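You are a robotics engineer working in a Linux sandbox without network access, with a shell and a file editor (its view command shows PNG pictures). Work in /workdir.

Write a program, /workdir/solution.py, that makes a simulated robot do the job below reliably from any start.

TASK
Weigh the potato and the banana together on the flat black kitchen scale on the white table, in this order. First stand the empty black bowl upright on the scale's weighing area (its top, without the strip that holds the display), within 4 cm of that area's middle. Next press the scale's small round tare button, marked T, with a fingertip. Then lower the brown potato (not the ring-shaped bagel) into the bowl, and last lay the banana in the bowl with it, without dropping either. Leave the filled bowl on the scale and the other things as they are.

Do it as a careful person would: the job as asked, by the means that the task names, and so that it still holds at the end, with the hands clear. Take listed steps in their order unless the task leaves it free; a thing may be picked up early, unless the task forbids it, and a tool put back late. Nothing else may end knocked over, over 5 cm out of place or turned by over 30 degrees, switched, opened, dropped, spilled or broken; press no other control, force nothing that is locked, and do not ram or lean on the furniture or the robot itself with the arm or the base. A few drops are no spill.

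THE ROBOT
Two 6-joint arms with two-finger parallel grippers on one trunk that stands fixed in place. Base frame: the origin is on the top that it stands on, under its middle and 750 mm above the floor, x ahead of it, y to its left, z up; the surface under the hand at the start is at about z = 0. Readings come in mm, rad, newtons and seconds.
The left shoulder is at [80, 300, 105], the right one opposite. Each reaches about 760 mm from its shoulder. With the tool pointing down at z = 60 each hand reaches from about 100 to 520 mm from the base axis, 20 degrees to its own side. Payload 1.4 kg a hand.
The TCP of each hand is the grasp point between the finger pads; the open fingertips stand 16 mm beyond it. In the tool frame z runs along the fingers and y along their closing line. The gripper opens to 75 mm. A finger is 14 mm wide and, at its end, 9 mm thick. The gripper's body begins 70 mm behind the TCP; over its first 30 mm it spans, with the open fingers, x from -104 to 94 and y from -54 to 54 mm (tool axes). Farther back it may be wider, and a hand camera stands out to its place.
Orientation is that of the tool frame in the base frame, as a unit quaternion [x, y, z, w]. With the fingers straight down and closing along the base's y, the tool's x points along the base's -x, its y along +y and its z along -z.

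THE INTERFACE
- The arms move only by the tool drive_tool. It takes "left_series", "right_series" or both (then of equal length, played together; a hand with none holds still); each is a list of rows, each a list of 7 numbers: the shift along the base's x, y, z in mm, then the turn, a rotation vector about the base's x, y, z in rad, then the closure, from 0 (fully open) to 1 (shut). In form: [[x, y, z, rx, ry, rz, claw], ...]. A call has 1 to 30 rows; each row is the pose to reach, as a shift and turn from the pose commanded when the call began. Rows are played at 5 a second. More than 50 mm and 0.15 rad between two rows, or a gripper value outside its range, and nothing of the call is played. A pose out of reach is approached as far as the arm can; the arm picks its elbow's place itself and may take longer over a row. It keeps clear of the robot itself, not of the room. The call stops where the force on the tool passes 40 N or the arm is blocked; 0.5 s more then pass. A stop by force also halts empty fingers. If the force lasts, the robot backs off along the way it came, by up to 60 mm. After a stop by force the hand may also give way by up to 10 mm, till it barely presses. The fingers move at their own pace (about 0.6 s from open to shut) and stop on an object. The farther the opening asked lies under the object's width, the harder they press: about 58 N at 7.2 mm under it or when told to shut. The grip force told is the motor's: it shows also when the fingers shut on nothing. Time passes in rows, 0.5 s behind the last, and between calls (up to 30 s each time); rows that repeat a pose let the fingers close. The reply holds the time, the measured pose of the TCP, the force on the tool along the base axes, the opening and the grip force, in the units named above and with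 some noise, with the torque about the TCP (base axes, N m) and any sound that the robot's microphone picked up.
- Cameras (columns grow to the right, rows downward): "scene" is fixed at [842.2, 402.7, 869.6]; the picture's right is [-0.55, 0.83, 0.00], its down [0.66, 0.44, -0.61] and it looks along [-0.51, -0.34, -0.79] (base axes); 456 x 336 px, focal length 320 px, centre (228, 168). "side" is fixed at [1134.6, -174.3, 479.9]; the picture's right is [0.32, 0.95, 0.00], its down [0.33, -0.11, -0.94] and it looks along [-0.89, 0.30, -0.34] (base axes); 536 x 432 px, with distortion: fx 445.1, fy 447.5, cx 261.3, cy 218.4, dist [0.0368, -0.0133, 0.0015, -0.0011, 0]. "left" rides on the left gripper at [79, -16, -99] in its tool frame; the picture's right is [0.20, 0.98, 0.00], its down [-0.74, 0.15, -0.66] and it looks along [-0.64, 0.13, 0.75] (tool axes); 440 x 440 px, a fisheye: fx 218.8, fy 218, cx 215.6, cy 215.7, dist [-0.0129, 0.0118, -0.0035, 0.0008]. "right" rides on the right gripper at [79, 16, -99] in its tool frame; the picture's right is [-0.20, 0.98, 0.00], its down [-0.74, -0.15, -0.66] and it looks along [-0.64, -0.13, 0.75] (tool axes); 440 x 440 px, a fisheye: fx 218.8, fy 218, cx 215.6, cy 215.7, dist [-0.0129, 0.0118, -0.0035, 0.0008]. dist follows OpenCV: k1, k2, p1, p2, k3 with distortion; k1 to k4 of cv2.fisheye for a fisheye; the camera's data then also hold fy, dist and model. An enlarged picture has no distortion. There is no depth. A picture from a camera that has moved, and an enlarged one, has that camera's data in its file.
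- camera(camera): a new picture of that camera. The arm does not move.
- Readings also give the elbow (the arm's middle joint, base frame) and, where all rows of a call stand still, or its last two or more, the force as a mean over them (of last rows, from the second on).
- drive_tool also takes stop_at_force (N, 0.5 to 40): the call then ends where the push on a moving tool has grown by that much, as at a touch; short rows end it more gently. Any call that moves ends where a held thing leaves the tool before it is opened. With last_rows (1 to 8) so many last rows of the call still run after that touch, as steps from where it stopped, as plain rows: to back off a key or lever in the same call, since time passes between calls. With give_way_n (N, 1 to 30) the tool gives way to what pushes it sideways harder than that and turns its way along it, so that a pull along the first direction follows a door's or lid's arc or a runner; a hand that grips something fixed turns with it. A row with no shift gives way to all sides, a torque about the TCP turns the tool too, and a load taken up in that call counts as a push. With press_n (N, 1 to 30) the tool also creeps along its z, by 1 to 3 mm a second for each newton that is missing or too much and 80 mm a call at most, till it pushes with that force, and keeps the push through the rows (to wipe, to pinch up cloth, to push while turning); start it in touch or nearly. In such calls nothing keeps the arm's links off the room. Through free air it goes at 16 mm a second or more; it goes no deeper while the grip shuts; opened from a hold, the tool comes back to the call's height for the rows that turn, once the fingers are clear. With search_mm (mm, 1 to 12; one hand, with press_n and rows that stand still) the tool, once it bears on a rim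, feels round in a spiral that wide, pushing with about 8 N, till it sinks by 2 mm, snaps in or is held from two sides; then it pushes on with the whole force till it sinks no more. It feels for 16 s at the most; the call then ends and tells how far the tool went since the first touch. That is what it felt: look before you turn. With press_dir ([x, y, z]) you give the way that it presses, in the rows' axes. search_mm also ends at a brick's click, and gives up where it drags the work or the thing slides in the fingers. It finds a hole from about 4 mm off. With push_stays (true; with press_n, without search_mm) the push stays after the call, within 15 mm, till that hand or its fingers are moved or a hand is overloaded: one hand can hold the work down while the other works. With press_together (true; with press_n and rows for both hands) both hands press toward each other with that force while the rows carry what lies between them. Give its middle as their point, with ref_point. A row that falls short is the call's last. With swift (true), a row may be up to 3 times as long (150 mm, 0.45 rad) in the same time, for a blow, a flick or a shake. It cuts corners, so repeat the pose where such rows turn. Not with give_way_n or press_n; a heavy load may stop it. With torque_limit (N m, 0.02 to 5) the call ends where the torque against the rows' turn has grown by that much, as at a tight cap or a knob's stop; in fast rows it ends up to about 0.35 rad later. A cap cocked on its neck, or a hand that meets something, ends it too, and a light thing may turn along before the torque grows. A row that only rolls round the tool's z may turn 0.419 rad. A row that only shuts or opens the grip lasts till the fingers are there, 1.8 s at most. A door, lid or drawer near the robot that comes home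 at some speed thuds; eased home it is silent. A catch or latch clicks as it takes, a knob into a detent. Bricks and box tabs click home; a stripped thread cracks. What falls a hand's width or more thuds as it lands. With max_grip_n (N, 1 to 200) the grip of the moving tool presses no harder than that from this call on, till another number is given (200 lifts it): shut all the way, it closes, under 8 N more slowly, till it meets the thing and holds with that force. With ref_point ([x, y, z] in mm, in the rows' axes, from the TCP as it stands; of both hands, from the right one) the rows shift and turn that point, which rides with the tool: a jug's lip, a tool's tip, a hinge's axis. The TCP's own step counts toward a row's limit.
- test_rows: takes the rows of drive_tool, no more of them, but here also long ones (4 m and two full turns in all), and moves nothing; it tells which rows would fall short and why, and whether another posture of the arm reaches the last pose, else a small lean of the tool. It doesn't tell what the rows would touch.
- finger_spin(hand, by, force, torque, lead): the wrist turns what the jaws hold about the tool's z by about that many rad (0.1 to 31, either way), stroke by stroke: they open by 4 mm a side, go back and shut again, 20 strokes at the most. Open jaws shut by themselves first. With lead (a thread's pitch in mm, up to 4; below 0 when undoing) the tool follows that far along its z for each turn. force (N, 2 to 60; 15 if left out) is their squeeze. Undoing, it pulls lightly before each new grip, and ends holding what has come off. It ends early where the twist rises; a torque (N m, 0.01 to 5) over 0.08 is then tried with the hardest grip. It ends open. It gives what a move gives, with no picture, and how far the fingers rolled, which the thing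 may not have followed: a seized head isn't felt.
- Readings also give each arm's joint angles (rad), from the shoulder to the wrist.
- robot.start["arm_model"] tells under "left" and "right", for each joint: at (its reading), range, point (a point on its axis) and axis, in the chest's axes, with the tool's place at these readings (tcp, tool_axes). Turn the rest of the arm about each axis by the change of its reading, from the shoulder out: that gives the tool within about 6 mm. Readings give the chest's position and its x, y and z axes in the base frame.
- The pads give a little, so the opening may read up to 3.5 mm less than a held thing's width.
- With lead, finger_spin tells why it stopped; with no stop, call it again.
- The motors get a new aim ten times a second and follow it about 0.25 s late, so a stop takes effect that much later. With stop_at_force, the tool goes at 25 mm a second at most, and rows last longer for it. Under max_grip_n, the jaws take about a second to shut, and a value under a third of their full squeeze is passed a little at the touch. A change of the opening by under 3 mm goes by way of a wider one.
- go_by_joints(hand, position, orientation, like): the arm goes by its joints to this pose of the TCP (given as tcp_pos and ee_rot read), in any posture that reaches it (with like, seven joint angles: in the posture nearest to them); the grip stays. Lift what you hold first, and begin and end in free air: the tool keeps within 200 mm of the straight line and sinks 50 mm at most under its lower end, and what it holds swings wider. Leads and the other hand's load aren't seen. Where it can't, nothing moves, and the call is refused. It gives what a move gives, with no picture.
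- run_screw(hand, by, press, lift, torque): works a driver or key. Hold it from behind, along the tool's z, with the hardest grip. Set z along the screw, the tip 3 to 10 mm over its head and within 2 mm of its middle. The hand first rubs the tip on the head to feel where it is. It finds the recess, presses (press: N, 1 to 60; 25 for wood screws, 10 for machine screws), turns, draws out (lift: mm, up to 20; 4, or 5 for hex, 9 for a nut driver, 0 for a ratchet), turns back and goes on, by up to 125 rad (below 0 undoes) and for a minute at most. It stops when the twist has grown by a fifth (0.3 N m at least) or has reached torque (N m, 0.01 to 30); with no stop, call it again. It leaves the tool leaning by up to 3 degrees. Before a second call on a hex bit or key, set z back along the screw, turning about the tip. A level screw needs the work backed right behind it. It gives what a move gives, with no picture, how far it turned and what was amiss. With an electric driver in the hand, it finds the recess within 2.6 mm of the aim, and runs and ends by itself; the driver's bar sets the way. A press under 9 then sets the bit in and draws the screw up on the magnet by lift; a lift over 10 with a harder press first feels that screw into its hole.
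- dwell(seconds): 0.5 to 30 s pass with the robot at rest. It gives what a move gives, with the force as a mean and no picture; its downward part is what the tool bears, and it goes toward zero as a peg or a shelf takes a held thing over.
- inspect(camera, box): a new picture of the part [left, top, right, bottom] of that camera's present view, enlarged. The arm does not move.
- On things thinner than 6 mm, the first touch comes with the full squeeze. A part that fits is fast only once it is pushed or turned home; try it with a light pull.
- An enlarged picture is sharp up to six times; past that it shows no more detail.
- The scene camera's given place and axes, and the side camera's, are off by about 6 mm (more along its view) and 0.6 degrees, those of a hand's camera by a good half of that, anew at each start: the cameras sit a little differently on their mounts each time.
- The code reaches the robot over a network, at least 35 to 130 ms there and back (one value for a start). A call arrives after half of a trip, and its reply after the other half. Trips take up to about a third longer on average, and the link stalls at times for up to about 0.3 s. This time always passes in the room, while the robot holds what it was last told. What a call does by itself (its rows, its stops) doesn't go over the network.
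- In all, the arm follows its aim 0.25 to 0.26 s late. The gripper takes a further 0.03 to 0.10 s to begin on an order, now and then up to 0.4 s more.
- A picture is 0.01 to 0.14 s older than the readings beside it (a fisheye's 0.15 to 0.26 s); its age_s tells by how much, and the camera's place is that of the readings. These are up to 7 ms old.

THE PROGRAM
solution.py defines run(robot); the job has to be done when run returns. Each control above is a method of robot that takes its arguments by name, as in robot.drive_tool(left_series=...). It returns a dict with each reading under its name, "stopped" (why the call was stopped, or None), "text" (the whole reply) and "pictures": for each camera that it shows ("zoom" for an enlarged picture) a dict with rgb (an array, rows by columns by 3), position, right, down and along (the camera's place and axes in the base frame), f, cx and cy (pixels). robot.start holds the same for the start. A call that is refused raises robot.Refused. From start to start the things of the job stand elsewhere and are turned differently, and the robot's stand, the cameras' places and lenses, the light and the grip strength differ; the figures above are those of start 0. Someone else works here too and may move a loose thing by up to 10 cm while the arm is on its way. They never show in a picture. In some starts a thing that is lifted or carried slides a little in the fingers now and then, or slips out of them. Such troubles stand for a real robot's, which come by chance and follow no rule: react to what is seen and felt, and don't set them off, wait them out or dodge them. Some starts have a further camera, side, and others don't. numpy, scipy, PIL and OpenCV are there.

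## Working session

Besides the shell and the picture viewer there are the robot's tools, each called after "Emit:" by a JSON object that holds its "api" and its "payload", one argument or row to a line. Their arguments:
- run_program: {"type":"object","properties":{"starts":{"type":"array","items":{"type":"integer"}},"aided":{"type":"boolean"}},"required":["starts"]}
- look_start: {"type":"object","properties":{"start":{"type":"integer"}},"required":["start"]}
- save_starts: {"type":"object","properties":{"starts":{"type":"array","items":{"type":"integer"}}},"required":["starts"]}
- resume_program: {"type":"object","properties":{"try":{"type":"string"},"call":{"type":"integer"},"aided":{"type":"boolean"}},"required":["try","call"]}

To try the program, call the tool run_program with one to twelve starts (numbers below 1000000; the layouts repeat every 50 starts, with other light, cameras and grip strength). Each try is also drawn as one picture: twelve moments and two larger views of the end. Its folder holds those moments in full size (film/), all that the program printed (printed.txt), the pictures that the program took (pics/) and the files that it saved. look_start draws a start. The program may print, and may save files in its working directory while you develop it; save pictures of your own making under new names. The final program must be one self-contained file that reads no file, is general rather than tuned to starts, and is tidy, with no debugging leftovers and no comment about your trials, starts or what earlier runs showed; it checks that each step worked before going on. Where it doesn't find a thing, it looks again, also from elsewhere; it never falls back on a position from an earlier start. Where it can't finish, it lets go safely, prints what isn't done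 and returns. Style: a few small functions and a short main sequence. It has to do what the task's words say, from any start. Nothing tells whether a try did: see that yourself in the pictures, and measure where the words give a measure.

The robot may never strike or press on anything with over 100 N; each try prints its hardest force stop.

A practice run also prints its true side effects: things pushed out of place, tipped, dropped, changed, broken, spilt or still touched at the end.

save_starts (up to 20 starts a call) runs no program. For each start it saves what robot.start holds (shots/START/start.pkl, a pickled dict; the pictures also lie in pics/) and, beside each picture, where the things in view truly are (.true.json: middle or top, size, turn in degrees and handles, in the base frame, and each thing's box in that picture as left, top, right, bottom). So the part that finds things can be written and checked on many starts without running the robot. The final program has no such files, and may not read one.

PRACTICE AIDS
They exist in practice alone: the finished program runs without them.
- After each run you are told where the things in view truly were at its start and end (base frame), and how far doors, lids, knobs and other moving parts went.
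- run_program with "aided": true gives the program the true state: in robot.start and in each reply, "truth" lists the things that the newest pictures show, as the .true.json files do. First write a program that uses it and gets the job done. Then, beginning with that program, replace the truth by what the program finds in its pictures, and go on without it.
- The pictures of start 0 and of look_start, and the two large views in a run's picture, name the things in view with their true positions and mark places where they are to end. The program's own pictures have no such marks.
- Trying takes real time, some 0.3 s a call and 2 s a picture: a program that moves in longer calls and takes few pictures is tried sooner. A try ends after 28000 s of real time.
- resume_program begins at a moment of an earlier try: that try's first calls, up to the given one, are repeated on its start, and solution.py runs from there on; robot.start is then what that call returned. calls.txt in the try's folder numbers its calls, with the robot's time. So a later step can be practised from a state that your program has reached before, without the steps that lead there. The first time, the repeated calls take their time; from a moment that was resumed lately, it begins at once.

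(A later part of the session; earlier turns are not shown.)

```bash
cd /workdir; cat src/c_see.py
```

```text
# ---------------------------------------------------------------- seeing

ON_TABLE = np.array([30, 30, 0.01, 1e-4, 1e-4, 0.5])    # how far a fit may shift and turn a thing
ANY_WAY = np.array([30, 30, 30, 0.3, 0.3, 0.3])
IN_HAND = np.array([5, 2, 5, 0.06, 0.2, 0.04])          # about the TCP, in the tool's axes


def ramp(value, zero, one):
    return np.clip((value - zero) / (one - zero), 0, 1)


class Picture:
    """A camera's picture, as maps of the colours that tell the things apart."""

    def __init__(self, data):
        self.data = data
        self.pose = np.vstack([np.column_stack([data[k] for k in ("right", "down", "along", "position")]),
                               [0, 0, 0, 1]])
        rgb = cv2.GaussianBlur(data["rgb"].astype(np.float32), (0, 0), 0.7)
        least = rgb.min(2)
        low, high = np.percentile(least, [80, 97])
        rgb /= np.median(rgb[(least >= low) & (least <= high)], axis=0) + 1
        hue, saturation, value = cv2.split(cv2.cvtColor(rgb, cv2.COLOR_RGB2HSV))
        coloured = ramp(saturation, 0.18, 0.36) * ramp(value, 0.12, 0.25)
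        self.light = rgb.mean(2)
        dark = 1.3 * (1 - np.minimum(self.light, 1))
        green = ramp(rgb[..., 1] - np.maximum(rgb[..., 0], rgb[..., 2]), 0.015, 0.05) * ramp(saturation, 0.3, 0.22)
        self.maps = {"dark": dark, "green": green, "not green": dark - 0.8 * green,
                     "brown": coloured * ramp(hue, 20, 26) * ramp(hue, 48, 43),
                     "yellow": coloured * ramp(hue, 44, 49) * ramp(hue, 85, 75)}

    def project(self, points):
        """The pixels (column, row) of these points."""
        x, y, z = np.moveaxis(apply(inv(self.pose), points), -1, 0)
        data, radius = self.data, np.hypot(x, y) + 1e-9
        if data.get("model") == "fisheye":
            angle = np.arctan2(radius, z)
            factor = angle * np.polyval([*data["dist"][::-1], 1], angle ** 2) / radius
        else:
            factor = 1 / np.maximum(z, 1e-3)
        return np.stack([data["cx"] + data["f"] * x * factor,
                         data["cy"] + data.get("fy", data["f"]) * y * factor], -1)

    def sample(self, image, pixels):
        """The image's values at these pixels; nan outside the picture."""
        values = map_coordinates(image, [pixels[..., 1], pixels[..., 0]], order=1, cval=np.nan)
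        if self.data.get("model") == "fisheye":
            values[norm(pixels - [self.data["cx"], self.data["cy"]], axis=-1) > 1.08 * self.data["f"]] = np.nan
        return values


def candidates(picture, thing, middle, reach, height, count=4):
    """The level poses near the middle at which the thing's outline matches the picture best."""
    step = 2.5
    grid = np.arange(-reach - 130, reach + 130, step)
    x, y = np.meshgrid(middle[0] + grid, middle[1] + grid)
    view = picture.sample(picture.maps[thing.colour], picture.project(np.dstack([x, y, np.full_like(x, height)])))
    view = np.nan_to_num(view, nan=0.3).astype(np.float32)
    points, outward = thing.outline(np.array([0, 0, 1e5]))
    scores = []
    for turn in thing.turns:
        kernel = np.zeros((121, 121), np.float32)
        for offset in (-7, -4, 4, 7):
            cell = np.rint(apply(turn, points + offset * outward) / step).astype(int) + 60
            np.add.at(kernel, (cell[:, 1], cell[:, 0]), -np.sign(offset) / (2 * len(points)))
        scores.append(cv2.filter2D(view, -1, kernel))
    best, which = np.max(scores, axis=0), np.argmax(scores, axis=0)
    best[np.maximum(abs(x - middle[0]), abs(y - middle[1])) > reach] = -1
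    for _ in range(count):
        cell = np.unravel_index(best.argmax(), best.shape)
        if best[cell] > 0.15:
            yield pose((x[cell], y[cell], height)) @ thing.turns[which[cell]]
        best[np.hypot(x - x[cell], y - y[cell]) < 30] = -1


def edges_near(picture, thing, where, reach):
    """For the outline's points: the strongest edge across it, the normal in pixels, and whether that edge is sharp."""
    eye = apply(inv(where), picture.pose[:3, 3])
    points, outward = thing.outline(eye)
    up = points - eye if thing.colour in ("brown", "yellow") else np.array([[0, 0, 1]])
    pixels, out, along = (picture.project(apply(where, points + offset))
                          for offset in (0, outward, np.cross(outward, up / norm(up, axis=1, keepdims=True))))
    out, along = out - pixels, along - pixels
    normal = along[:, ::-1] * [1, -1] / (norm(along, axis=1, keepdims=True) + 1e-9)
    normal *= np.sign((normal * out).sum(1, keepdims=True))
    per_mm = max(np.median(norm(along, axis=1)), 0.6) if len(points) else 1.0
    probe = pixels[:, None] + np.linspace(-reach, reach, 81)[:, None] * per_mm * normal[:, None]
    inside, outside = (picture.sample(picture.maps[thing.colour], probe + s * normal[:, None]) for s in (-1, 1))
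    fall = np.nan_to_num(inside - outside)
    return points, probe[np.arange(len(points)), fall.argmax(1)], normal / per_mm, fall.max(1) > 0.12


def fit(picture, thing, guess, freedom, pivot=None):
    """Pull the thing's outline onto the picture's edges. Gives the pose and the share that lies on an edge."""
    pivot = pose(guess[:3, 3]) if pivot is None else pivot
    freedom = freedom * (1, 1, 1, 1, 1, thing is not BOWL)

    def placed(trial):
        return pivot @ pose(*np.split(trial * freedom, 2)) @ inv(pivot) @ guess

    def misses(trial):
        return ((picture.project(apply(placed(trial), points)) - edges) * normals).sum(1)[sharp]

    step = np.zeros(6)
    for reach in (14, 10, 6, 4, 3):
        points, edges, normals, sharp = edges_near(picture, thing, placed(step), reach)
        if sharp.sum() < 8:
            return guess, 0.0
        step = least_squares(lambda trial: np.r_[misses(trial), trial], step, loss="cauchy", f_scale=reach / 4).x
    return placed(step), np.sum(abs(misses(step)) < (2.5 if thing.colour in ("brown", "yellow") else 1.2)) / len(points)


def find(picture, thing, middle, reach, height=None, freedom=ON_TABLE):
    """The thing's pose near the middle, or None where too little of it shows."""
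    guesses = candidates(picture, thing, middle, reach, height or thing.height)
    fits = [fit(picture, thing, guess, freedom) for guess in guesses]
    where, share = max(fits, key=lambda found: found[1], default=(None, 0.0))
    note("find", thing.name, np.sort([f[1] for f in fits])[::-1] * 100 // 1, where is not None and where[:3, 3])
    return where if share > thing.least else None
```

```bash
cd /workdir; cat src/d_arm.py
```

```text
# ---------------------------------------------------------------- the arms

JOINTS = [0, 1, 3, 4, 5, 6]     # the readings list a seventh joint that does not move
OPEN = 75.0
SQUEEZE = 25.0                  # N
CLEAR = 102.0                   # the height above which a hand passes everything on the table
FINGERS_DOWN = turned("y", 180)
# Sections of a finger in the tool frame: z, least x, greatest x, thickness.
FINGER = np.array([(16, -6, 6, 4), (8, -10, 7, 7), (0, -13, 8, 9), (-10, -19, 10, 12), (-20, -25, 12, 15),
                   (-30, -33, 13, 18), (-40, -45, 15, 21), (-48, -62, 17, 24), (-56, -92, 18, 26)], float)
BODY_AND_CAMERA = [*itertools.product((-104, -60, -20, 20), (-54, 0, 54), (-72,)),
                   *itertools.product((64, 94), (-31, 31), (-84, -114))]


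def hand_balls(gap, margin=0.0):
    """The gripper with its fingers this far apart, as balls in the tool frame."""
    points = [(x, side * (gap / 2 + y), z) for z, least, greatest, thickness in FINGER
              for x in np.linspace(least, greatest, 3) for y in (0, thickness) for side in (1, -1)]
    return np.array([(*point, margin) for point in points + BODY_AND_CAMERA])


class Arm:
    """One arm. Its poses are true ones: the readings, less the errors that calibrate finds."""

    def __init__(self, robot, side):
        self.robot, self.side, self.reply = robot, side, robot.start
        model, chest = robot.start["arm_model"][side], np.array(robot.start["chest position"])
        self.rest, self.limits, self.axes, self.pivots = (
            np.array(model[key])[JOINTS] for key in ("at", "range", "axis", "point"))
        self.pivots += chest
        self.rest_tool = pose(chest + model["tcp"], Rotation.from_matrix(np.transpose(model["tool_axes"])).as_rotvec())
        self.mount = inv(self.read_tool()) @ Picture(robot.start["pictures"][side]).pose
        self.errors = np.zeros(8)       # of the six joints, and of the foot in x and y
        self.gap = OPEN
        self.load = np.zeros((0, 4))    # the balls of what it holds, in the tool frame
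        self.taken_at = None

    def read(self, name):
        return np.array(self.reply[f"{self.side}_{name}"])

    def read_tool(self):
        return pose(self.read("tcp_pos"), Rotation.from_quat(self.read("ee_rot")).as_rotvec())

    def angles(self):
        return self.read("joint angles")[JOINTS]

    def forward(self, angles, errors):
        """The tool's pose at these joint readings, and how it changes with each."""
        frame, lines = pose((*errors[6:], 0)), []
        for axis, pivot, angle in zip(self.axes, self.pivots, angles + errors[:6] - self.rest):
            lines.append((frame[:3, :3] @ axis, apply(frame, pivot)))
            joint = pose(turn=axis * angle)
            joint[:3, 3] = pivot - joint[:3, :3] @ pivot
            frame = frame @ joint
        tool = frame @ self.rest_tool
        axes, pivots = np.swapaxes(lines, 0, 1)
        return tool, np.c_[np.cross(axes, tool[:3, 3] - pivots), axes].T

    def tool(self):
        return self.forward(self.angles(), self.errors)[0]

    def bearing(self, point):
        return heading(np.asarray(point)[:2] - self.pivots[0, :2])

    def solve(self, goal):
        """The joint readings that give this pose, and how far (rad) they stay from the arm's limits."""
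        bearing, weight = self.bearing(goal[:3, 3]), np.array([1, 1, 1, 200, 200, 200])
        roll = (bearing - heading(-goal[:3, 0]) + 180) % 360 - 180
        angles = np.array([np.radians(bearing) * self.axes[0, 2], 0.43, 1.3, 1.2, np.pi / 2,
                           -np.radians(roll) * self.axes[5, 2]])
        for _ in range(16):
            tool, slopes = self.forward(angles, self.errors)
            miss, slopes = difference(goal, tool) * weight, slopes * weight[:, None]
            if norm(miss) < 0.1:
                return angles, min(np.min(angles - self.limits[:, 0]), np.min(self.limits[:, 1] - angles))
            step = np.linalg.solve(slopes.T @ slopes + 20 * np.eye(6), slopes.T @ miss)
            angles += step * min(1, 0.6 / abs(step).max())
        return angles, -1.0

    def strain(self, goal):
        """A cost for nearing the joints' limits, the arm's own foot or the trunk; infinite out of reach."""
        margin = self.solve(goal)[1]
        hand = apply(goal, BODY_AND_CAMERA)[:, :2]
        room = min(norm(hand - self.pivots[0, :2], axis=1).min() - 30, norm(hand, axis=1).min())
        return np.inf if margin < 0.06 else 80 * max(0, 0.25 - margin) + max(0, 80 - room)

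    def leaned(self, goal, degrees):
        """The pose with the fingers swung away from the arm's foot."""
        axis = apply(turned("z", self.bearing(goal[:3, 3])), (0, -np.radians(degrees), 0))
        return nudged(goal, np.r_[0, 0, 0, axis])

    def above(self, goal, floor):
        """The pose, raised till hand and load are over this height, and leaned as little as the arm needs."""
        for degrees in range(0, 64, 4):
            where = self.leaned(goal, degrees)
            where = raised(where, max(0, floor - bottom(carried(where, np.r_[hand_balls(self.gap), self.load]))))
            if self.solve(where)[1] > 0.08:
                return where
        raise Trouble(f"the {self.side} arm does not reach {goal[:3, 3].round()}")

    def hovering(self, point, roll=0.0):
        return self.above(pose(point) @ turned("z", self.bearing(point) + roll) @ FINGERS_DOWN, 0)

    def path(self, first, goal, pace):
        """The readings of poses on the straight way from these joint readings to the goal, pace mm apart."""
        last, start = self.solve(goal)[0], self.forward(first, self.errors)[0]

        def waypoint(part):
            true, read = (self.forward(first + part * (last - first), e)[0] for e in (self.errors, np.zeros(8)))
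            read[:3, 3] += start[:3, 3] + part * (goal[:3, 3] - start[:3, 3]) - true[:3, 3]
            return read

        turn = sum(norm(difference(waypoint(p + 0.2), waypoint(p))[3:]) for p in np.arange(0, 1, 0.2))
        count = 1 + int(max(distance(goal, start) / pace, turn / (pace / 280)))
        return [waypoint(part) for part in np.arange(count + 1) / count]

    def rows(self, path):
        rows = [[*map(float, difference(where, path[0])), 1 - self.gap / OPEN] for where in path[1:]]
        return {f"{self.side}_series": rows}

    def passes(self, goals):
        """Whether the robot can take the hand through these poses without meeting itself."""
        path, angles = [self.read_tool()], self.angles()
        for goal in goals:
            path += self.path(angles, goal, 200)[1:]
            angles = self.solve(goal)[0]
        text = self.robot.test_rows(**self.rows(path[:31]))["text"]
        note("passes", self.side, len(path), text[:150])
        return "would fall short" not in text

    def go(self, goal, pace=30.0, **options):
        """Move the TCP in a straight line. Gives whether a touch ended the move, where options ask for that."""
        path = self.path(self.angles(), goal, pace)
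        path.append(path[-1])
        for start in range(0, len(path) - 1, 20):
            self.reply = self.robot.drive_tool(**self.rows(path[start:start + 21]), **options)
            if len(self.load) and self.read("opening") < 2:
                self.load = self.load[:0]
                raise Trouble(f"the {self.side} hand has lost its load")
            if self.reply["stopped"]:
                if "stop_at_force" in options:
                    return True
                raise Trouble(self.reply["stopped"])
        if distance(goal, self.tool()) > 20:
            raise Trouble(f"the {self.side} hand did not get to {goal[:3, 3].round()}")
        return False

    def settle(self, goal, pace=20.0):
        """Go there, and make up for what the soft joints leave."""
        for _ in range(3):
            self.go(goal, pace)
            if distance(goal, self.tool()) < 1.5:
                break

    def lower(self, goal, force=10.0):
        """Ease the hand to the goal or against what comes first. Friction can pass for a touch, so it tries on."""
        for _ in range(3):
            before = self.tool()
            self.go(goal, 5.0, stop_at_force=force)
            if min(distance(self.tool(), goal), distance(self.tool(), before)) < 2:
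                break
        note("lower", difference(goal, self.tool())[:3], self.read("contact_force"))

    def travel(self, goal, floor=CLEAR):
        """Go up, across and down."""
        for waypoint in (self.above(self.tool(), floor), self.above(goal, floor), goal):
            if norm(difference(waypoint, self.tool()) * [1, 1, 1, 200, 200, 200]) > 6:
                self.go(waypoint, 20.0 if len(self.load) else 30.0)

    def grip(self, gap):
        self.gap = min(gap, OPEN)
        self.reply = self.robot.drive_tool(**self.rows([np.eye(4)] * 5), max_grip_n=SQUEEZE)

    def release(self, room):
        """Open by this much, and draw the fingers back."""
        self.load = self.load[:0]
        self.grip(self.read("opening") + room)
        self.go(self.above(self.tool() @ pose((0, 0, -30)), 0), 8.0)
        self.travel(self.above(self.tool(), CLEAR + 20))
        self.grip(OPEN)

    def park(self):
        foot = self.pivots[0]
        home = self.hovering((foot[0] + 205, foot[1] + 145 * np.sign(foot[1]), 150))
        if distance(home, self.tool()) > 30:
            self.travel(home, CLEAR + 25)

    def look(self):
        picture = Picture(self.robot.camera(camera=self.side)["pictures"][self.side])
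        picture.pose = self.tool() @ self.mount
        return picture


# ---------------------------------------------------------------- calibration

def fingertips(arm, pictures):
    """The open fingers' tips in the tool frame and their pixels in these pictures, as far as they stand out."""
    light, found = np.max([picture.light for picture in pictures], axis=0), []
    offsets = np.arange(-20, 20, 0.25)
    for side in (1, -1):
        corner = np.array([5.9, side * (OPEN / 2 + 2), 15.5])
        expected = pictures[0].project(apply(pictures[0].pose @ inv(arm.mount), corner))
        window = pictures[0].sample(light, expected + np.dstack(np.meshgrid(offsets, offsets)))
        dark = window < np.percentile(window, [3, 70]) @ [0.55, 0.45]
        labels = cv2.connectedComponents(dark.astype(np.uint8))[1]
        rows, columns = np.nonzero(labels == np.bincount(labels[-1], minlength=2)[1:].argmax() + 1)
        if len(rows) and rows.min() > 8 and np.ptp(columns[rows < rows.min() + 24]) < 48:
            found.append((corner, expected + [offsets[columns[rows <= rows.min() + 4]].mean(), offsets[rows.min()]]))
    return found


def solve_errors(arm, scale, views, tips):
    """Find the joints' errors and the camera's true seat. Views are (angles, picture, the scale's pose in it)."""
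    corners = np.array([(x, y, 0) for x in (-100, 100) for y in (-80, 80)])
    spread = np.r_[0.017, [0.03] * 5, 9, 9, [3.5] * 3, [0.005] * 3]

    def misses(trial):
        errors, seat = np.split(trial * spread, [8])
        mount, rows = nudged(arm.mount, seat), [trial]
        for angles, picture, seen in views:
            camera = arm.forward(angles, errors)[0] @ mount
            rows.append(0.5 * (apply(camera @ inv(picture.pose) @ seen, corners) - apply(scale, corners)))
        rows += [2 * (picture.project(apply(picture.pose @ inv(mount), tip)) - pixel) for tip, pixel in tips]
        return np.concatenate([row.ravel() for row in rows])

    solution = least_squares(misses, np.zeros(14), loss="soft_l1", f_scale=3)
    errors, seat = np.split(solution.x * spread, [8])
    return errors, nudged(arm.mount, seat), np.sqrt(np.mean(solution.fun[14:] ** 2))


def calibrate(arm, scale):
    """Look at the scale from several sides to learn how far the hand truly is from its readings."""
    pictures, views, bearing = [arm.look()], [], arm.bearing(scale[:3, 3])
    for roll in (-55, 0, 55, 28, -28):
        arm.travel(arm.hovering(apply(pose(scale[:3, 3]) @ turned("z", bearing + roll), (45, 0, 95)), roll), 90)
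        pictures.append(arm.look())
        seen = find(pictures[-1], SCALE, scale[:3, 3], 60, freedom=ANY_WAY)
        if seen is not None and norm(difference(seen, scale)[3:]) < 0.25:
            views.append((arm.angles(), pictures[-1], seen))
        if len(views) >= 3:
            errors, mount, miss = solve_errors(arm, scale, views, fingertips(arm, pictures))
            note("calib", arm.side, len(fingertips(arm, pictures)), miss, np.degrees(errors[:6]), errors[6:], mount[:3, 3])
            if miss < 2:
                arm.errors, arm.mount = errors, mount
                return True
    return False
```

```bash
cd /workdir; cat src/e_plan.py
```

```text
# ---------------------------------------------------------------- planning

BACK = pose((0, 0, -65))                                # from a grasp to where the hand looks before it
RIM_PINCH = pose((78, 0, -2)) @ turned("y", 33) @ pose((0, 0, -14))     # the outer finger bears on the lip and on the wall
BANANA_WAIST = pose((28, 6.7, 0)) @ turned("z", -15)
# The banana is longer than the bowl is wide: its blossom end goes down beside the potato, its stem over the rim.
BANANA_BED = pose((28, 17, 0)) @ turned("z", -42) @ turned("y", -30) @ turned("x", 15)
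BOWL_SPOT = PAN_MIDDLE + (-8, -5, 0)                    # leaves more room at the button

Plan = namedtuple("Plan", "arm grasp drop_off")


def cheapest(options, extra):
    """Of the (cost, item) options, the cheapest when extra(item, allowance) adds a (cost, result)."""
    best = (np.inf, None)
    for cost, item in sorted(options, key=lambda option: option[0]):
        if cost >= best[0]:
            break
        more, result = extra(item, best[0] - cost)
        if cost + more < best[0]:
            best = (cost + more, result)
    return best


def overlap(table, balls):
    """How far these balls must rise to be clear of the bowl on the scale and the potato in it."""
    balls = carried(inv(table.bowl), balls)
    gaps = [norm(balls[:, None, :2], axis=2) - BOWL_INSIDE[:, 0]]
    under = np.c_[BOWL_INSIDE[:, 1], np.zeros(len(BOWL_INSIDE))]
    if table.potato is not None:
        potato = carried(inv(table.bowl) @ table.potato, POTATO_BALLS)
        gaps.append(norm(balls[:, None, :2] - potato[:, :2], axis=2))
        under = np.r_[under, potato[:, 2:]]
    square = (balls[:, 3:] + under[:, 1]) ** 2 - np.hstack(gaps) ** 2
    return np.max(np.where(square > 0, under[:, 0] + np.sqrt(abs(square)) - balls[:, 2:3], -np.inf))


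def grasps(thing, where):
    """Tool poses that take the thing, each with a cost."""
    if thing is BOWL:
        for side, roll, lean in itertools.product(range(0, 360, 15), (90, -90), (0, -15, 15)):
            pinch = where @ turned("z", side) @ RIM_PINCH @ turned("z", roll)
            yield abs(lean) / 3, pinch @ turned("y", lean) @ FINGERS_DOWN
        return
    waist = where @ BANANA_WAIST if thing is BANANA else where
    for roll, lean, tilt in itertools.product((0, 180), (0, -15, -30, 15), (0, -10, 10, -20, 20)):
        grasp = pose(waist[:3, 3]) @ turned("z", heading(waist[:3, 0]) + roll)
        grasp = grasp @ turned("y", lean) @ turned("x", tilt) @ FINGERS_DOWN
        too_low = where[2, 3] - thing.height + 4 - bottom(carried(grasp, hand_balls(OPEN)))
        yield abs(lean) / 6 + abs(tilt), grasp @ pose((0, 0, max(0, too_low) / grasp[2, 2]))


def beds(table, thing, arm, hold):
    """Tool poses, each with a cost, that bring a fruit held like this over a good place in the bowl."""
    if thing is POTATO:
        for turn, offset, yaw, lean in itertools.product((0, -20, 20), (15, 12, 8, 0), (90, -90), range(0, 40, 12)):
            place = table.bowl @ turned("z", table.aside + turn) @ pose((offset, 0, 0)) @ turned("z", yaw)
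            yield abs(turn) / 3 + 15 - offset + lean / 8, arm.leaned(place @ hold, lean)
        return
    bed = BANANA_BED if hold[2, 2] < 0 else np.diag([1, -1, 1, 1]) @ BANANA_BED @ np.diag([1, 1, -1, 1])
    for turn, outward, lean in itertools.product(range(0, 360, 10), (1.0, 0.75, 1.15), (0, 12, 24)):
        place = table.bowl @ turned("z", turn) @ pose(bed[:3, 3] * (outward - 1)) @ bed
        yield lean / 4 + abs(outward - 1) * 10, arm.leaned(place @ hold, lean)


def drop_offs(table, thing, arm, hold):
    """Tool poses that set the thing down, each with a cost. hold is the tool's pose in the thing's frame."""
    if thing is BOWL:
        spot = raised(pose(apply(table.scale, BOWL_SPOT)), BOWL.height)
        return [(abs(yaw) / 15, spot @ turned("z", yaw) @ hold) for yaw in range(-180, 180, 15)]
    fruit, hand, options = carried(inv(hold), thing.balls), hand_balls(width(thing) + 7, 1.5), []
    for cost, tool in beds(table, thing, arm, hold):
        touch, near, knock = (overlap(table, carried(tool, balls)) for balls in (fruit, fruit + (0, 0, 0, 2.5), hand))
        height = (tool @ inv(hold))[2, 3] + max(near, knock) - table.bowl[2, 3] + BOWL.height
        options.append((cost + height + 2 * max(0, knock - touch), raised(tool, max(touch, knock))))
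    return options


def width(thing):
    return {BOWL.name: 12.0, POTATO.name: 61.0, BANANA.name: 35.0}[thing.name]


def best_drop_off(table, thing, arm, hold):
    def strain(tool, _):
        return arm.strain(tool) + (arm.strain(raised(tool, 40)) if thing is BOWL else 0), tool

    options = drop_offs(table, thing, arm, hold)
    cost, tool = cheapest(options, strain)
    return cost - {BOWL.name: 0, POTATO.name: 31, BANANA.name: 55}[thing.name], tool


def plan_move(table, thing, where):
    """The arm and the grasp that serve best both to take the thing and to set it down."""
    def finish(item, allowance):
        arm, grasp = item
        cost, drop_off = best_drop_off(table, thing, arm, inv(where) @ grasp)
        if cost >= allowance:
            return np.inf, None
        route = [arm.above(grasp, CLEAR), grasp, arm.above(grasp, CLEAR), arm.above(drop_off, CLEAR), drop_off]
        return (cost, Plan(arm, grasp, drop_off)) if arm.passes(route) else (np.inf, None)

    options = [(cost + arm.strain(grasp) + norm(grasp[:2, 3] - arm.pivots[0, :2]) / 25, (arm, grasp))
               for arm in table.arms for cost, grasp in grasps(thing, where)]
    cost, plan = cheapest(options, finish)
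    if plan is None:
        raise Trouble(f"no arm can bring the {thing.name} from {where[:2, 3].round()} to its place")
    note("plan", thing.name, plan.arm.side, cost, plan.grasp[:3, 3], plan.grasp[:3, 2] * 57, plan.drop_off[:3, 3], plan.drop_off[:3, 2] * 57)
    return plan


def presses(table, arm):
    """Tool poses with the shut fingers' tip on the button, each with a cost that grows near the bowl."""
    button, hand = apply(table.scale, BUTTON_TOP), hand_balls(0)[:, :3]
    corners = np.array([(x, y, 16) for x in (-5, 5) for y in (-3, 3)])
    for roll, lean, tilt in itertools.product(range(-105, 120, 15), (-12, 0, 12, 24), (-24, -12, 0, 12, 24)):
        tool = turned("z", arm.bearing(button)) @ turned("y", -lean) @ turned("x", tilt)
        tool = tool @ turned("z", roll) @ FINGERS_DOWN
        tip = apply(tool, corners)
        tool[:3, 3] = button - np.r_[np.average(tip[:, :2], axis=0, weights=np.exp(-tip[:, 2])), tip[:, 2].min()]
        x, y, z = apply(inv(table.bowl) @ tool, hand).T
        room = np.hypot(np.maximum(np.hypot(x, y) - BOWL_RADIUS, 0), np.maximum(z, 0)).min()
        if room > 6:
            yield 2 * max(0, 22 - room) + np.hypot(lean, tilt) / 3 + abs(roll) / 30, tool


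def plan_press(table):
    def finish(item, allowance):
        arm, tool = item
        cost = arm.strain(tool) + arm.strain(raised(tool, 15))
        return (cost, item) if cost < allowance and arm.passes([arm.above(tool, CLEAR), tool]) else (np.inf, None)

    options = [(cost + norm(tool[:2, 3] - arm.pivots[0, :2]) / 25, (arm, tool))
               for arm in table.arms for cost, tool in presses(table, arm)]
    cost, choice = cheapest(options, finish)
    if choice is None:
        raise Trouble("no arm gets at the tare button")
    note("press", choice[0].side, cost, choice[1][:3, 3], choice[1][:3, 2] * 57, heading(-choice[1][:3, 0]))
    return choice
```

```bash
cd /workdir; cat src/f_steps.py; cat dev/harness.py dev/build.sh dev/ed.py
```

```text
# ---------------------------------------------------------------- finding and checking

ATTEMPTS = 4


class Table:
    """The robot, and what it knows of the things on the table."""

    def __init__(self, robot):
        self.robot = robot
        self.arms = [Arm(robot, side) for side in ("left", "right")]
        self.scale = None
        self.bowl = self.potato = None      # their poses, once they are on the scale
        self.aside = 0.0                    # the direction in which the potato makes room for the banana

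    def look(self, camera):
        return Picture(self.robot.camera(camera=camera)["pictures"][camera])

    def ground(self, point):
        x, y, _ = apply(inv(self.scale), point)
        return SCALE.height if abs(x) < 110 and abs(y) < 85 else 0.0

    def park(self, but=None):
        for arm in self.arms:
            if arm is not but:
                arm.park()


def views_of_table(table):
    """Pictures from the fixed cameras, then from the hands."""
    for camera in ("scene", "scene", "side"):
        if camera in table.robot.start["pictures"]:
            table.park()
            yield table.look(camera)
    for (x, y), arm in itertools.product([(400, 130), (420, 330), (270, 380), (270, 140), (330, 500)], table.arms):
        table.park(but=arm)
        arm.travel(arm.hovering((x, y * np.sign(arm.pivots[0, 1]), 160)))
        yield arm.look()


def sightings(table, thing):
    """Where the thing seems to be, in one view after another."""
    for picture in views_of_table(table):
        where = find(picture, thing, (330, 0), 560)
        if where is not None:
            yield where
    raise Trouble(f"the {thing.name} is not found")


def look_into_bowl(table, arm):
    """A picture from over the scale, in which the bowl's place is taken anew."""
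    middle = apply(table.scale, PAN_MIDDLE)
    table.park(but=arm)
    arm.travel(arm.hovering(middle + (0, 0, 125)))
    picture = arm.look()
    table.bowl = find(picture, BOWL, middle, 70, SCALE.height + BOWL.height)
    return picture


def bowl_is_on_pan(table):
    off = np.inf if table.bowl is None else norm((table.bowl[:3, 3] - apply(table.scale, PAN_MIDDLE))[:2])
    note("bowl off", off)
    return off < 32


def shows_in_bowl(table, picture, fruit):
    """Whether enough of the fruit's colour shows within the rim."""
    if table.bowl is None:
        return False
    disc = np.concatenate([circle(radius, 0, 3 * radius) for radius in range(2, 72, 2)])
    area = 4 * np.nansum(picture.sample(picture.maps[fruit.colour], picture.project(apply(table.bowl, disc))))
    note("area", fruit.name, area)
    return area > 400


def display_ink(picture, scale):
    return None


# ---------------------------------------------------------------- handling

def approach(table, thing, where):
    """Bring a hand to just before the thing, following it if it has been moved. Gives the plan and its pose."""
    for _ in range(ATTEMPTS):
        where = pose((*where[:2, 3], table.ground(where[:3, 3]) + thing.height)) @ pose(-where[:3, 3]) @ where
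        plan = plan_move(table, thing, where)
        table.park(but=plan.arm)
        plan.arm.travel(plan.arm.above(plan.grasp @ BACK, 0))
        seen = find(plan.arm.look(), thing, where[:3, 3], 130, where[2, 3])
        if seen is None:
            return None
        if thing is POTATO and seen[:3, 0] @ where[:3, 0] < 0:
            seen = seen @ turned("z", 180)
        note("seen", difference(seen, where)[:3], np.degrees(difference(seen, where)[3:]))
        if distance(seen, where) < 18 and norm(difference(seen, where)[3:]) < 0.25:
            return plan._replace(grasp=seen @ inv(where) @ plan.grasp), seen
        where = seen
    return None


def pick_up(table, thing):
    """Take the thing. Gives the arm that has it, and the tool's pose in the thing's frame."""
    (arm, grasp, _), where = next(filter(None, (approach(table, thing, guess) for guess in sightings(table, thing))))
    if thing is not POTATO:
        arm.grip(width(thing) + 32)
    arm.settle(arm.above(grasp @ pose((0, 0, -38)), 0))
    arm.lower(grasp, 15.0)
    arm.grip(0)
    note("gripped", arm.read("opening"), arm.read("grip_force"))
    if abs(arm.read("opening") - width(thing)) > 9:
        raise Trouble(f"the grip on the {thing.name} is not good")
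    arm.taken_at = arm.tool()
    hold = inv(where) @ arm.taken_at
    arm.load = carried(inv(hold), thing.balls)
    arm.go(arm.above(arm.taken_at, where[2, 3] - thing.height + 30), 10.0)
    return arm, hold


def measure_hold(arm, thing, hold):
    """Look how the thing sits in the fingers now."""
    freedom = IN_HAND * np.repeat([1, thing is not POTATO], 3)
    seen, share = fit(arm.look(), thing, arm.tool() @ inv(hold), freedom, arm.tool())
    change = difference(inv(arm.tool()) @ seen, inv(hold))
    note("in hand", share, change[:3], np.degrees(change[3:]), arm.read("opening"))
    if share > 0.3:
        hold = inv(seen) @ arm.tool()
        arm.load = carried(inv(hold), thing.balls)
    return hold


def aim(table, thing, arm, hold):
    drop_off = best_drop_off(table, thing, arm, hold)[1]
    if drop_off is None:
        raise Trouble(f"the {thing.name} sits too badly in the hand")
    return drop_off


def set_down(table, thing, arm, hold):
    """Carry the thing to its place, lower it till it rests, and let go."""
    floor = 52.0 if thing is BOWL else CLEAR
    hold = measure_hold(arm, thing, hold)
    drop_off = aim(table, thing, arm, hold)
    arm.travel(arm.above(drop_off, floor), floor)
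    if thing is not BOWL:
        hold = measure_hold(arm, thing, hold)
        drop_off = aim(table, thing, arm, hold)
        arm.travel(arm.above(drop_off, floor), floor)
    arm.settle(arm.above(raised(drop_off, 22), 0), 12.0)
    arm.lower(raised(drop_off, -2))
    note("placed", thing.name, (arm.tool() @ inv(hold))[:3, 3])
    arm.release(30 if thing is BOWL else 9)


def recover(table):
    """Put back what a hand still holds, and open the hands."""
    for arm in table.arms:
        if len(arm.load):
            arm.travel(arm.above(raised(arm.taken_at, 15), 0))
            arm.lower(arm.taken_at)
        if arm.gap < OPEN:
            arm.release(20)


def attempts(table, action):
    """Do the action again and again, tidying up after each that goes wrong."""
    for _ in range(ATTEMPTS):
        try:
            action()
        except Trouble as trouble:
            print(f"{trouble}; trying again")
            recover(table)
        yield


def nearest_arm(table):
    return min(table.arms, key=lambda arm: distance(arm.tool(), table.scale))


def bring(table, thing):
    set_down(table, thing, *pick_up(table, thing))


# ---------------------------------------------------------------- the job

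def find_scale(table):
    for table.scale in sightings(table, SCALE):
        for arm in table.arms:
            table.park(but=arm)
            if not calibrate(arm, table.scale):
                break
        else:
            return


def place_bowl(table):
    for _ in attempts(table, lambda: bring(table, BOWL)):
        look_into_bowl(table, nearest_arm(table))
        if bowl_is_on_pan(table):
            return
    raise Trouble("the bowl does not stand on the scale")


def press_tare(table):
    arm, press = plan_press(table)
    table.park(but=arm)
    arm.grip(0)
    arm.travel(arm.above(raised(press, 35), 0))
    picture = arm.look()
    seen, share = fit(picture, SCALE, table.scale, ON_TABLE)
    note("scale at press", share, difference(seen, table.scale)[:3])
    arm.settle(raised(press, 12))
    touched = arm.go(raised(press, -6), 3.0, stop_at_force=12.0)
    note("pressed", touched, difference(arm.tool(), press)[:3], arm.read("contact_force"))
    arm.go(arm.above(raised(press, 35), 0))
    arm.release(OPEN)
    zoom(table)


def zoom(table):
    table.park()
    for camera in ("scene", "side"):
        if camera in table.robot.start["pictures"]:
            picture = Picture(table.robot.start["pictures"][camera])
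            pixels = picture.project(apply(table.scale, np.r_[circle(130), circle(110, 100)]))
            table.robot.inspect(camera=camera, box=[int(v) for v in (*pixels.min(0).clip(0), *np.minimum(pixels.max(0), picture.light.shape[::-1]))])


def add_fruit(table, fruit):
    for _ in attempts(table, lambda: bring(table, fruit)):
        picture = look_into_bowl(table, nearest_arm(table))
        if not bowl_is_on_pan(table):
            raise Trouble("the bowl has left its place")
        if shows_in_bowl(table, picture, fruit):
            return picture
    raise Trouble(f"the {fruit.name} is not in the bowl")


def add_potato(table):
    banana = next(sightings(table, BANANA))
    plan = plan_move(table, BANANA, banana)
    bed = plan.drop_off @ inv(plan.grasp) @ banana
    table.aside = heading(bed[:3, 0] - bed[:3, 1])
    picture = add_fruit(table, POTATO)
    table.potato = find(picture, POTATO, table.bowl[:3, 3], 40, table.bowl[2, 3] + BOWL_INSIDE[0, 1] + POTATO.height)


def add_banana(table):
    picture = add_fruit(table, BANANA)
    shows_in_bowl(table, picture, POTATO)
    zoom(table)


def run(robot):
    table = Table(robot)
    steps = [(find_scale, "find the scale"), (place_bowl, "stand the bowl on the scale"), (press_tare, "tare"),
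             (add_potato, "put the potato in the bowl"), (add_banana, "lay the banana in the bowl")]
    try:
        while steps:
            steps[0][0](table)
            steps.pop(0)
        print("Done: the potato and the banana are in the tared bowl on the scale.")
    except (Trouble, robot.Refused) as trouble:
        print(f"{trouble}. Not done: {', '.join(name for _, name in steps)}.")
        recover(table)
    table.park()


import pickle as _pk
np.set_printoptions(suppress=True, linewidth=200, precision=1)
_LOG, _NOTES = [], []
def note(*a):
    t = ' '.join('%.2f' % x if isinstance(x, float) else str(x) for x in a)
    _NOTES.append('[%d] ' % len(_LOG) + t)
class _Rec:
    def __init__(s, r): s.r = r; s.start = r.start; s.Refused = r.Refused; _LOG.append(('start', {}, r.start))
    def __getattr__(s, n):
        def f(**k):
            rep = getattr(s.r, n)(**k); _LOG.append((n, k, rep))
            extra = [l for l in rep['text'].split('\n') if 'sound' in l.lower() or 'hear' in l.lower()]
            if rep.get('stopped') or extra: note('   !!', n, rep.get('stopped'), extra)
            return rep
        return f
_run = run
def run(robot):
    try: _run(_Rec(robot))
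    finally:
        _pk.dump(_LOG, open('log.pkl', 'wb')); open('notes.txt', 'w').write('\n'.join(_NOTES) + '\n')
#!/bin/bash
cd /workdir; cat src/[a-y]_*.py "$@" dev/harness.py > solution.py; python3 -m py_compile solution.py
def sub(f,*pairs):
    p='/workdir/src/'+f; s=open(p).read()
    for a,b in pairs:
        assert s.count(a)==1,(f,a,s.count(a)); s=s.replace(a,b)
    open(p,'w').write(s)
```

```bash
cd /workdir; cat dev/lib.py dev/tplan.py dev/trace.py dev/ban.py dev/pot.py dev/nest2.py dev/lay2.py; ls runs runs/*| head -60; ls shots
```

```text
import sys,os,time,pickle,glob; sys.path.insert(0,'/workdir/dev')
for _f in sorted(glob.glob('/workdir/src/[a-y]_*.py')): exec(compile(open(_f).read(),_f,'exec'))
from types import SimpleNamespace as NS
from mont import mont,load
np.set_printoptions(suppress=True,linewidth=200,precision=1)
def note(*a): pass
def log(d): return pickle.load(open(glob.glob(f'/workdir/runs/{d}*')[0]+'/log.pkl' if not os.path.exists(f'/workdir/runs/{d}') else f'/workdir/runs/{d}/log.pkl','rb'))
def draw(p,items,k=1,im=None):
    im=cv2.resize(p.data['rgb'],None,fx=k,fy=k,interpolation=cv2.INTER_CUBIC) if im is None else im
    for th,w,c in items:
        if w is None: continue
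        pts=th.outline(apply(inv(w),p.pose[:3,3]))[0] if hasattr(th,'outline') else th
        for u,v in p.project(apply(w,pts)):
            if abs(u)<1e4 and abs(v)<1e4: cv2.circle(im,(int((u+.5)*k*16-8),int((v+.5)*k*16-8)),16,c,-1,cv2.LINE_AA,4)
    return im
def replay(d):
    """calibrated hand pictures of a run: list of NS(i,side,pic,tool,truth,opening); frame maps true -> own coordinates"""
    c=f'/workdir/runs/{d}/looks.pkl'; L=log(d)
    ns=open(f'/workdir/runs/{d}/notes.txt').read().split('\n'); ix=lambda l:int(l[1:l.index(']')])-1
    cal={l.split()[2]:ix(l) for l in ns if ' calib ' in l}
    S=find(Picture(L[ix(ns[0])][2]['pictures']['scene']),SCALE,(330,0),560)
    arms={h:Arm(NS(start=L[0][2]),h) for h in cal}; pics={h:[] for h in cal}; out=[]; state={}
    for i,(n,k,r) in enumerate(L):
        state.update({t['name']:t for t in r.get('truth',[])})
        for h,A in arms.items():
            if h+'_series' in k and n=='drive_tool': A.reply=r
            if n=='camera' and k['camera']==h:
                p=Picture(r['pictures'][h]); p.pose=A.tool()@A.mount
                if i<=cal[h]:
                    pics[h].append((A.angles(),p))
                    if i==cal[h]:
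                        V=[(q,p,find(p,SCALE,S[:3,3],60,freedom=ANY_WAY)) for q,p in pics[h][1:]]
                        A.cal=[p for q,p in pics[h]]; A.mount0=A.mount
                        A.errors,A.mount,_=solve_errors(A,S,[v for v in V if v[2] is not None],fingertips(A,A.cal))
                else: out.append(NS(i=i+1,side=h,pic=p,tool=A.tool(),truth=dict(state),opening=A.read('opening')))
    frame=None
    if 'kitchen scale pan' in state:
        t=state['kitchen scale pan']; frame=S@pose(PAN_MIDDLE)@inv(pose(t['top'])@turned('z',t['yaw']-90))
    return NS(looks=out,frame=frame,scale=S,arms=arms,log=L,notes=ns)
from lay2 import *
import lib
lib.note=lambda *a: print('   ',*[('%.1f'%x if isinstance(x,float) else x) for x in a]) if a[0]!='passes' else None
class R:
    def __init__(s,st): s.start=st; s.n=0
    def test_rows(s,**k): s.n+=1; return {'text':'ok'}
for s in map(int,sys.argv[1:]):
    st=load(s); T=truth(s); r=R(st); print('start',s)
    P=Picture(st['pictures']['scene'])
    q=lib.note; lib.note=lambda *a:None
    sc=find(P,SCALE,(330,0),300); ban=find(P,BANANA,(330,0),300); lib.note=q
    tb=NS(arms=[Arm(r,h) for h in('left','right')],scale=sc,bowl=None,potato=None)
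    t=time.time()
    pl=plan_move(tb,BOWL,pose((*T['takeout bowl']['centre'][:2],70))); tb.bowl=raised(pose(apply(sc,BOWL_SPOT)),70); t1=time.time()
    plan_press(tb); t2=time.time()
    pl=plan_move(tb,BANANA,ban); bed=pl.drop_off@inv(pl.grasp)@ban; tb.aside=heading(bed[:3,0]-bed[:3,1]); t3=time.time()
    w=pose(T['potato']['centre'])@turned('z',T['potato']['yaw'])
    pl=plan_move(tb,POTATO,w); p=pl.drop_off@inv(pl.grasp)@w; t4=time.time(); print('      potato at',(inv(tb.bowl)@p)[:3,3],'aside',round(tb.aside))
    tb.potato=pose((*p[:2,3],49))@turned('z',heading(p[:3,0]))
    pl=plan_move(tb,BANANA,ban); bed=pl.drop_off@inv(pl.grasp)@ban; print('      banana at',(inv(tb.bowl)@bed)[:3,3],'times',np.diff([t,t1,t2,t3,t4,time.time()]),r.n)
from lib import *
L=log(sys.argv[1]); last={}
lo,hi=(int(sys.argv[2]),int(sys.argv[3])) if len(sys.argv)>2 else (0,9999)
for i,(n,k,r) in enumerate(L):
    out=[]
    for t in r.get('truth',[]):
        if t['name'] in('takeout bowl','potato','banana','raisin bagel','kitchen scale','chilli'):
            v=(*[int(x) for x in t['centre']],t.get('tilt'))
            if t['name'] in last and v!=last[t['name']]: out.append(f"{t['name'].split()[-1]} {v}")
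            last[t['name']]=v
    side=next((s for s in('left','right') if s+'_series' in k),None)
    if out and lo<=i<=hi: print(i+1,n[:5],side and n=='drive_tool' and (np.array(r[side+'_tcp_pos']).round(),r[side+'_opening']) or '',*out)
from lib import *
def T(r): return {t['name']:t for t in r.get('truth',[])}
def kabsch(A,B):
    a,b=A.mean(0),B.mean(0); R=Rotation.align_vectors(B-b,A-a)[0].as_matrix(); M=np.eye(4); M[:3,:3]=R; M[:3,3]=b-R@a; return M
def pts(t): return np.array(t['corners']+[t['centre']])
# banana model frame relative to its truth corners in the plain layout
C0=np.array([[144,52,18],[304,98,16],[263,128,14],[143,90,13],[205,108,16.]])
F0=pose((204,109,16.5))@turned('z',float(os.environ.get('YAW',11)))
def bpose(t): return kabsch(apply(inv(F0),C0),pts(t))
def describe(B,bowl):
    W=inv(pose((*bowl['centre'][:2],88)))@B
    a=heading(W[:3,3]); W=turned('z',-a)@W
    e=Rotation.from_matrix(W[:3,:3]).as_euler('ZYX',degrees=True)
    P=carried(W,BANANA_BALLS); d=np.hypot(norm(P[:,None,:2],axis=2)-BOWL_INSIDE[:,0],P[:,2:3]-BOWL_INSIDE[:,1]).min(1)-P[:,3]
    return W,'r %.0f z %.0f ypr %s blossom r %.0f z %.0f gaps %s'%(W[0,3],W[2,3],e.round(),norm(P[0,:2]),P[0,2],d[::3].round().astype(int))
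if __name__=='__main__':
  for d in sys.argv[1:]:
    L=log(d); ns=open(glob.glob(f'/workdir/runs/{d}*')[0]+'/notes.txt').read().split('\n')
    i=[int(l[1:l.index(']')]) for l in ns if 'placed banana' in l][-1]-1
    for j in (i,len(L)-1):
        S={}
        for n,k,r in L[:j+1]: S.update(T(r))
        B=bpose(S['banana']); print(d,j,describe(B,S['takeout bowl'])[1],'res %.0f'%abs(apply(B@inv(F0),C0)-pts(S['banana'])).max())
from ban import *
for d in sys.argv[1:]:
    L=log(d); ns=open(glob.glob(f'/workdir/runs/{d}*')[0]+'/notes.txt').read().split('\n')
    g=lambda key:[l for l in ns if key in l]
    num=lambda l:np.array(l[l.rindex('[')+1:l.rindex(']')].split(),float)
    lp=g('placed potato')[-1]; i=int(lp[1:lp.index(']')])-1
    bowl=num([l for l in g('find bowl') if int(l[1:l.index(']')])<i][-1])
    S={}
    for n,k,r in L[:i-3]: S.update(T(r))
    b0=np.array(S['takeout bowl']['centre'])
    for n,k,r in L[:i+1]: S.update(T(r))
    side=[s for s in('left','right') if s+'_series' in L[i][1]][0]; r=L[i][2]
    tool=pose(r[side+'_tcp_pos'],Rotation.from_quat(r[side+'_ee_rot']).as_rotvec())
    off=np.r_[S['potato']['centre'][:2]-b0[:2]]
    print(d,'believed off',(num(lp)-bowl)[:2],'true off',off,'tool x',tool[:3,0]*57,'y',tool[:3,1]*57,'z',tool[:3,2]*57,'bowl moved',S['takeout bowl']['centre']-b0)
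    tool[:3,3]=[*off,S['potato']['centre'][2]-88]
    for gap in(59,68):
        P=carried(tool,hand_balls(gap))[:108]; dd=np.hypot(norm(P[:,None,:2],axis=2)-BOWL_INSIDE[:,0],P[:,2:3]-BOWL_INSIDE[:,1]).min(1)
        rr=np.interp(P[:,2],BOWL_INSIDE[20:-8,1],BOWL_INSIDE[20:-8,0]); dd*=np.where((norm(P[:,:2],axis=1)>rr)&(P[:,2]<0),-1,1)
        print('    gap',gap,'clearance by level',dd.reshape(9,12).min(1))
exec(open('/workdir/dev/nest.py').read().split('from scipy.optimize import diff')[0])
from scipy.optimize import differential_evolution as de
H0=hand_points(40,3)
def grasp(gx,lean,dz):
    y=np.interp(gx,B[:,0],B[:,1]); a=np.degrees(np.arctan2(np.interp(gx+5,B[:,0],B[:,1])-np.interp(gx-5,B[:,0],B[:,1]),10))
    return pose((gx,y,dz))@turned('z',a)@turned('y',lean)@FINGERS_DOWN
for off in [(0,-10),(0,-15),(8,-13),(-8,-13)]:
 for heel in (0,180):
  for m in (0,3):
    pot=POTATO_BALLS+[*off,31,0]
    def W(x): return pose((x[0],x[1],0))@turned('z',x[2])@turned('y',x[3])@turned('x',x[4])@pose(-com)
    def f(x):
        T=W(x); z=rest(apply(T,B[:,:3]),B[:,3]+m,pot); zh=rest(apply(T@grasp(x[5],x[6],3)@turned('z',heel),H0[:,:3]),H0[:,3],pot)
        return max(z,zh)
    r=de(f,[(-10,45),(0,40),(-80,30),(-50,-15),(-40,40),(-15,35),(-25,25)],seed=1,popsize=20,maxiter=70,polish=False,tol=1e-4)
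    T=W(r.x); print(off,heel,m,'com z %.1f'%r.fun,r.x,'banana only %.1f'%rest(apply(T,B[:,:3]),B[:,3],pot),'ends',*(apply(T,B[[0,-1],:3])+[0,0,r.fun]).round())
from lib import *
import json
def truth(s):
    T={}
    for f in glob.glob(f'/workdir/shots/{s}/pics/*.true.json'):
        for t in json.load(open(f))['things']: T[t['name']]=t
    return T
if __name__=='__main__':
  for s in range(30):
    T=truth(s); c=lambda n: tuple(int(x) for x in T[n]['centre'][:2]) if n in T else None
    p=T['potato']; P=pose(p['centre'])@turned('z',p['yaw'])
    b=apply(inv(P),T['raisin bagel']['centre'])[:2]
    near=sorted((norm(np.array(t['centre'][:2])-T['takeout bowl']['centre'][:2]).round(),n) for n,t in T.items() if 'centre' in t and n!='takeout bowl')[0]
    print(s,'scale',c('kitchen scale'),'bowl',c('takeout bowl'),near[1],int(near[0]),'pot',c('potato'),int(p['yaw']),'bagel in pot',b.round(),'ban',c('banana'),'chilli',c('chilli'))
runs:
003_start1
004_start1
004_start2
004_start4
004_start6
004_start7
004_start8
005_start6
006_start1
006_start3
006_start4
006_start8
007_start0
008_start1
008_start4
008_start6
008_start8

runs/003_start1:
calls.txt
film
film.png
log.pkl
pics
printed.txt
solution.py

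runs/004_start1:
calls.txt
film
film.png
log.pkl
pics
printed.txt
solution.py

runs/004_start2:
calls.txt
film
film.png
log.pkl
pics
printed.txt
solution.py

runs/004_start4:
calls.txt
film
film.png
log.pkl
pics
printed.txt
solution.py

runs/004_start6:
calls.txt
film
film.png
log.pkl
0
1
10
11
12
13
14
15
16
17
18
19
2
20
21
22
23
24
25
26
27
28
29
3
4
5
50
53
56
58
59
6
60
62
64
66
69
7
8
9
```

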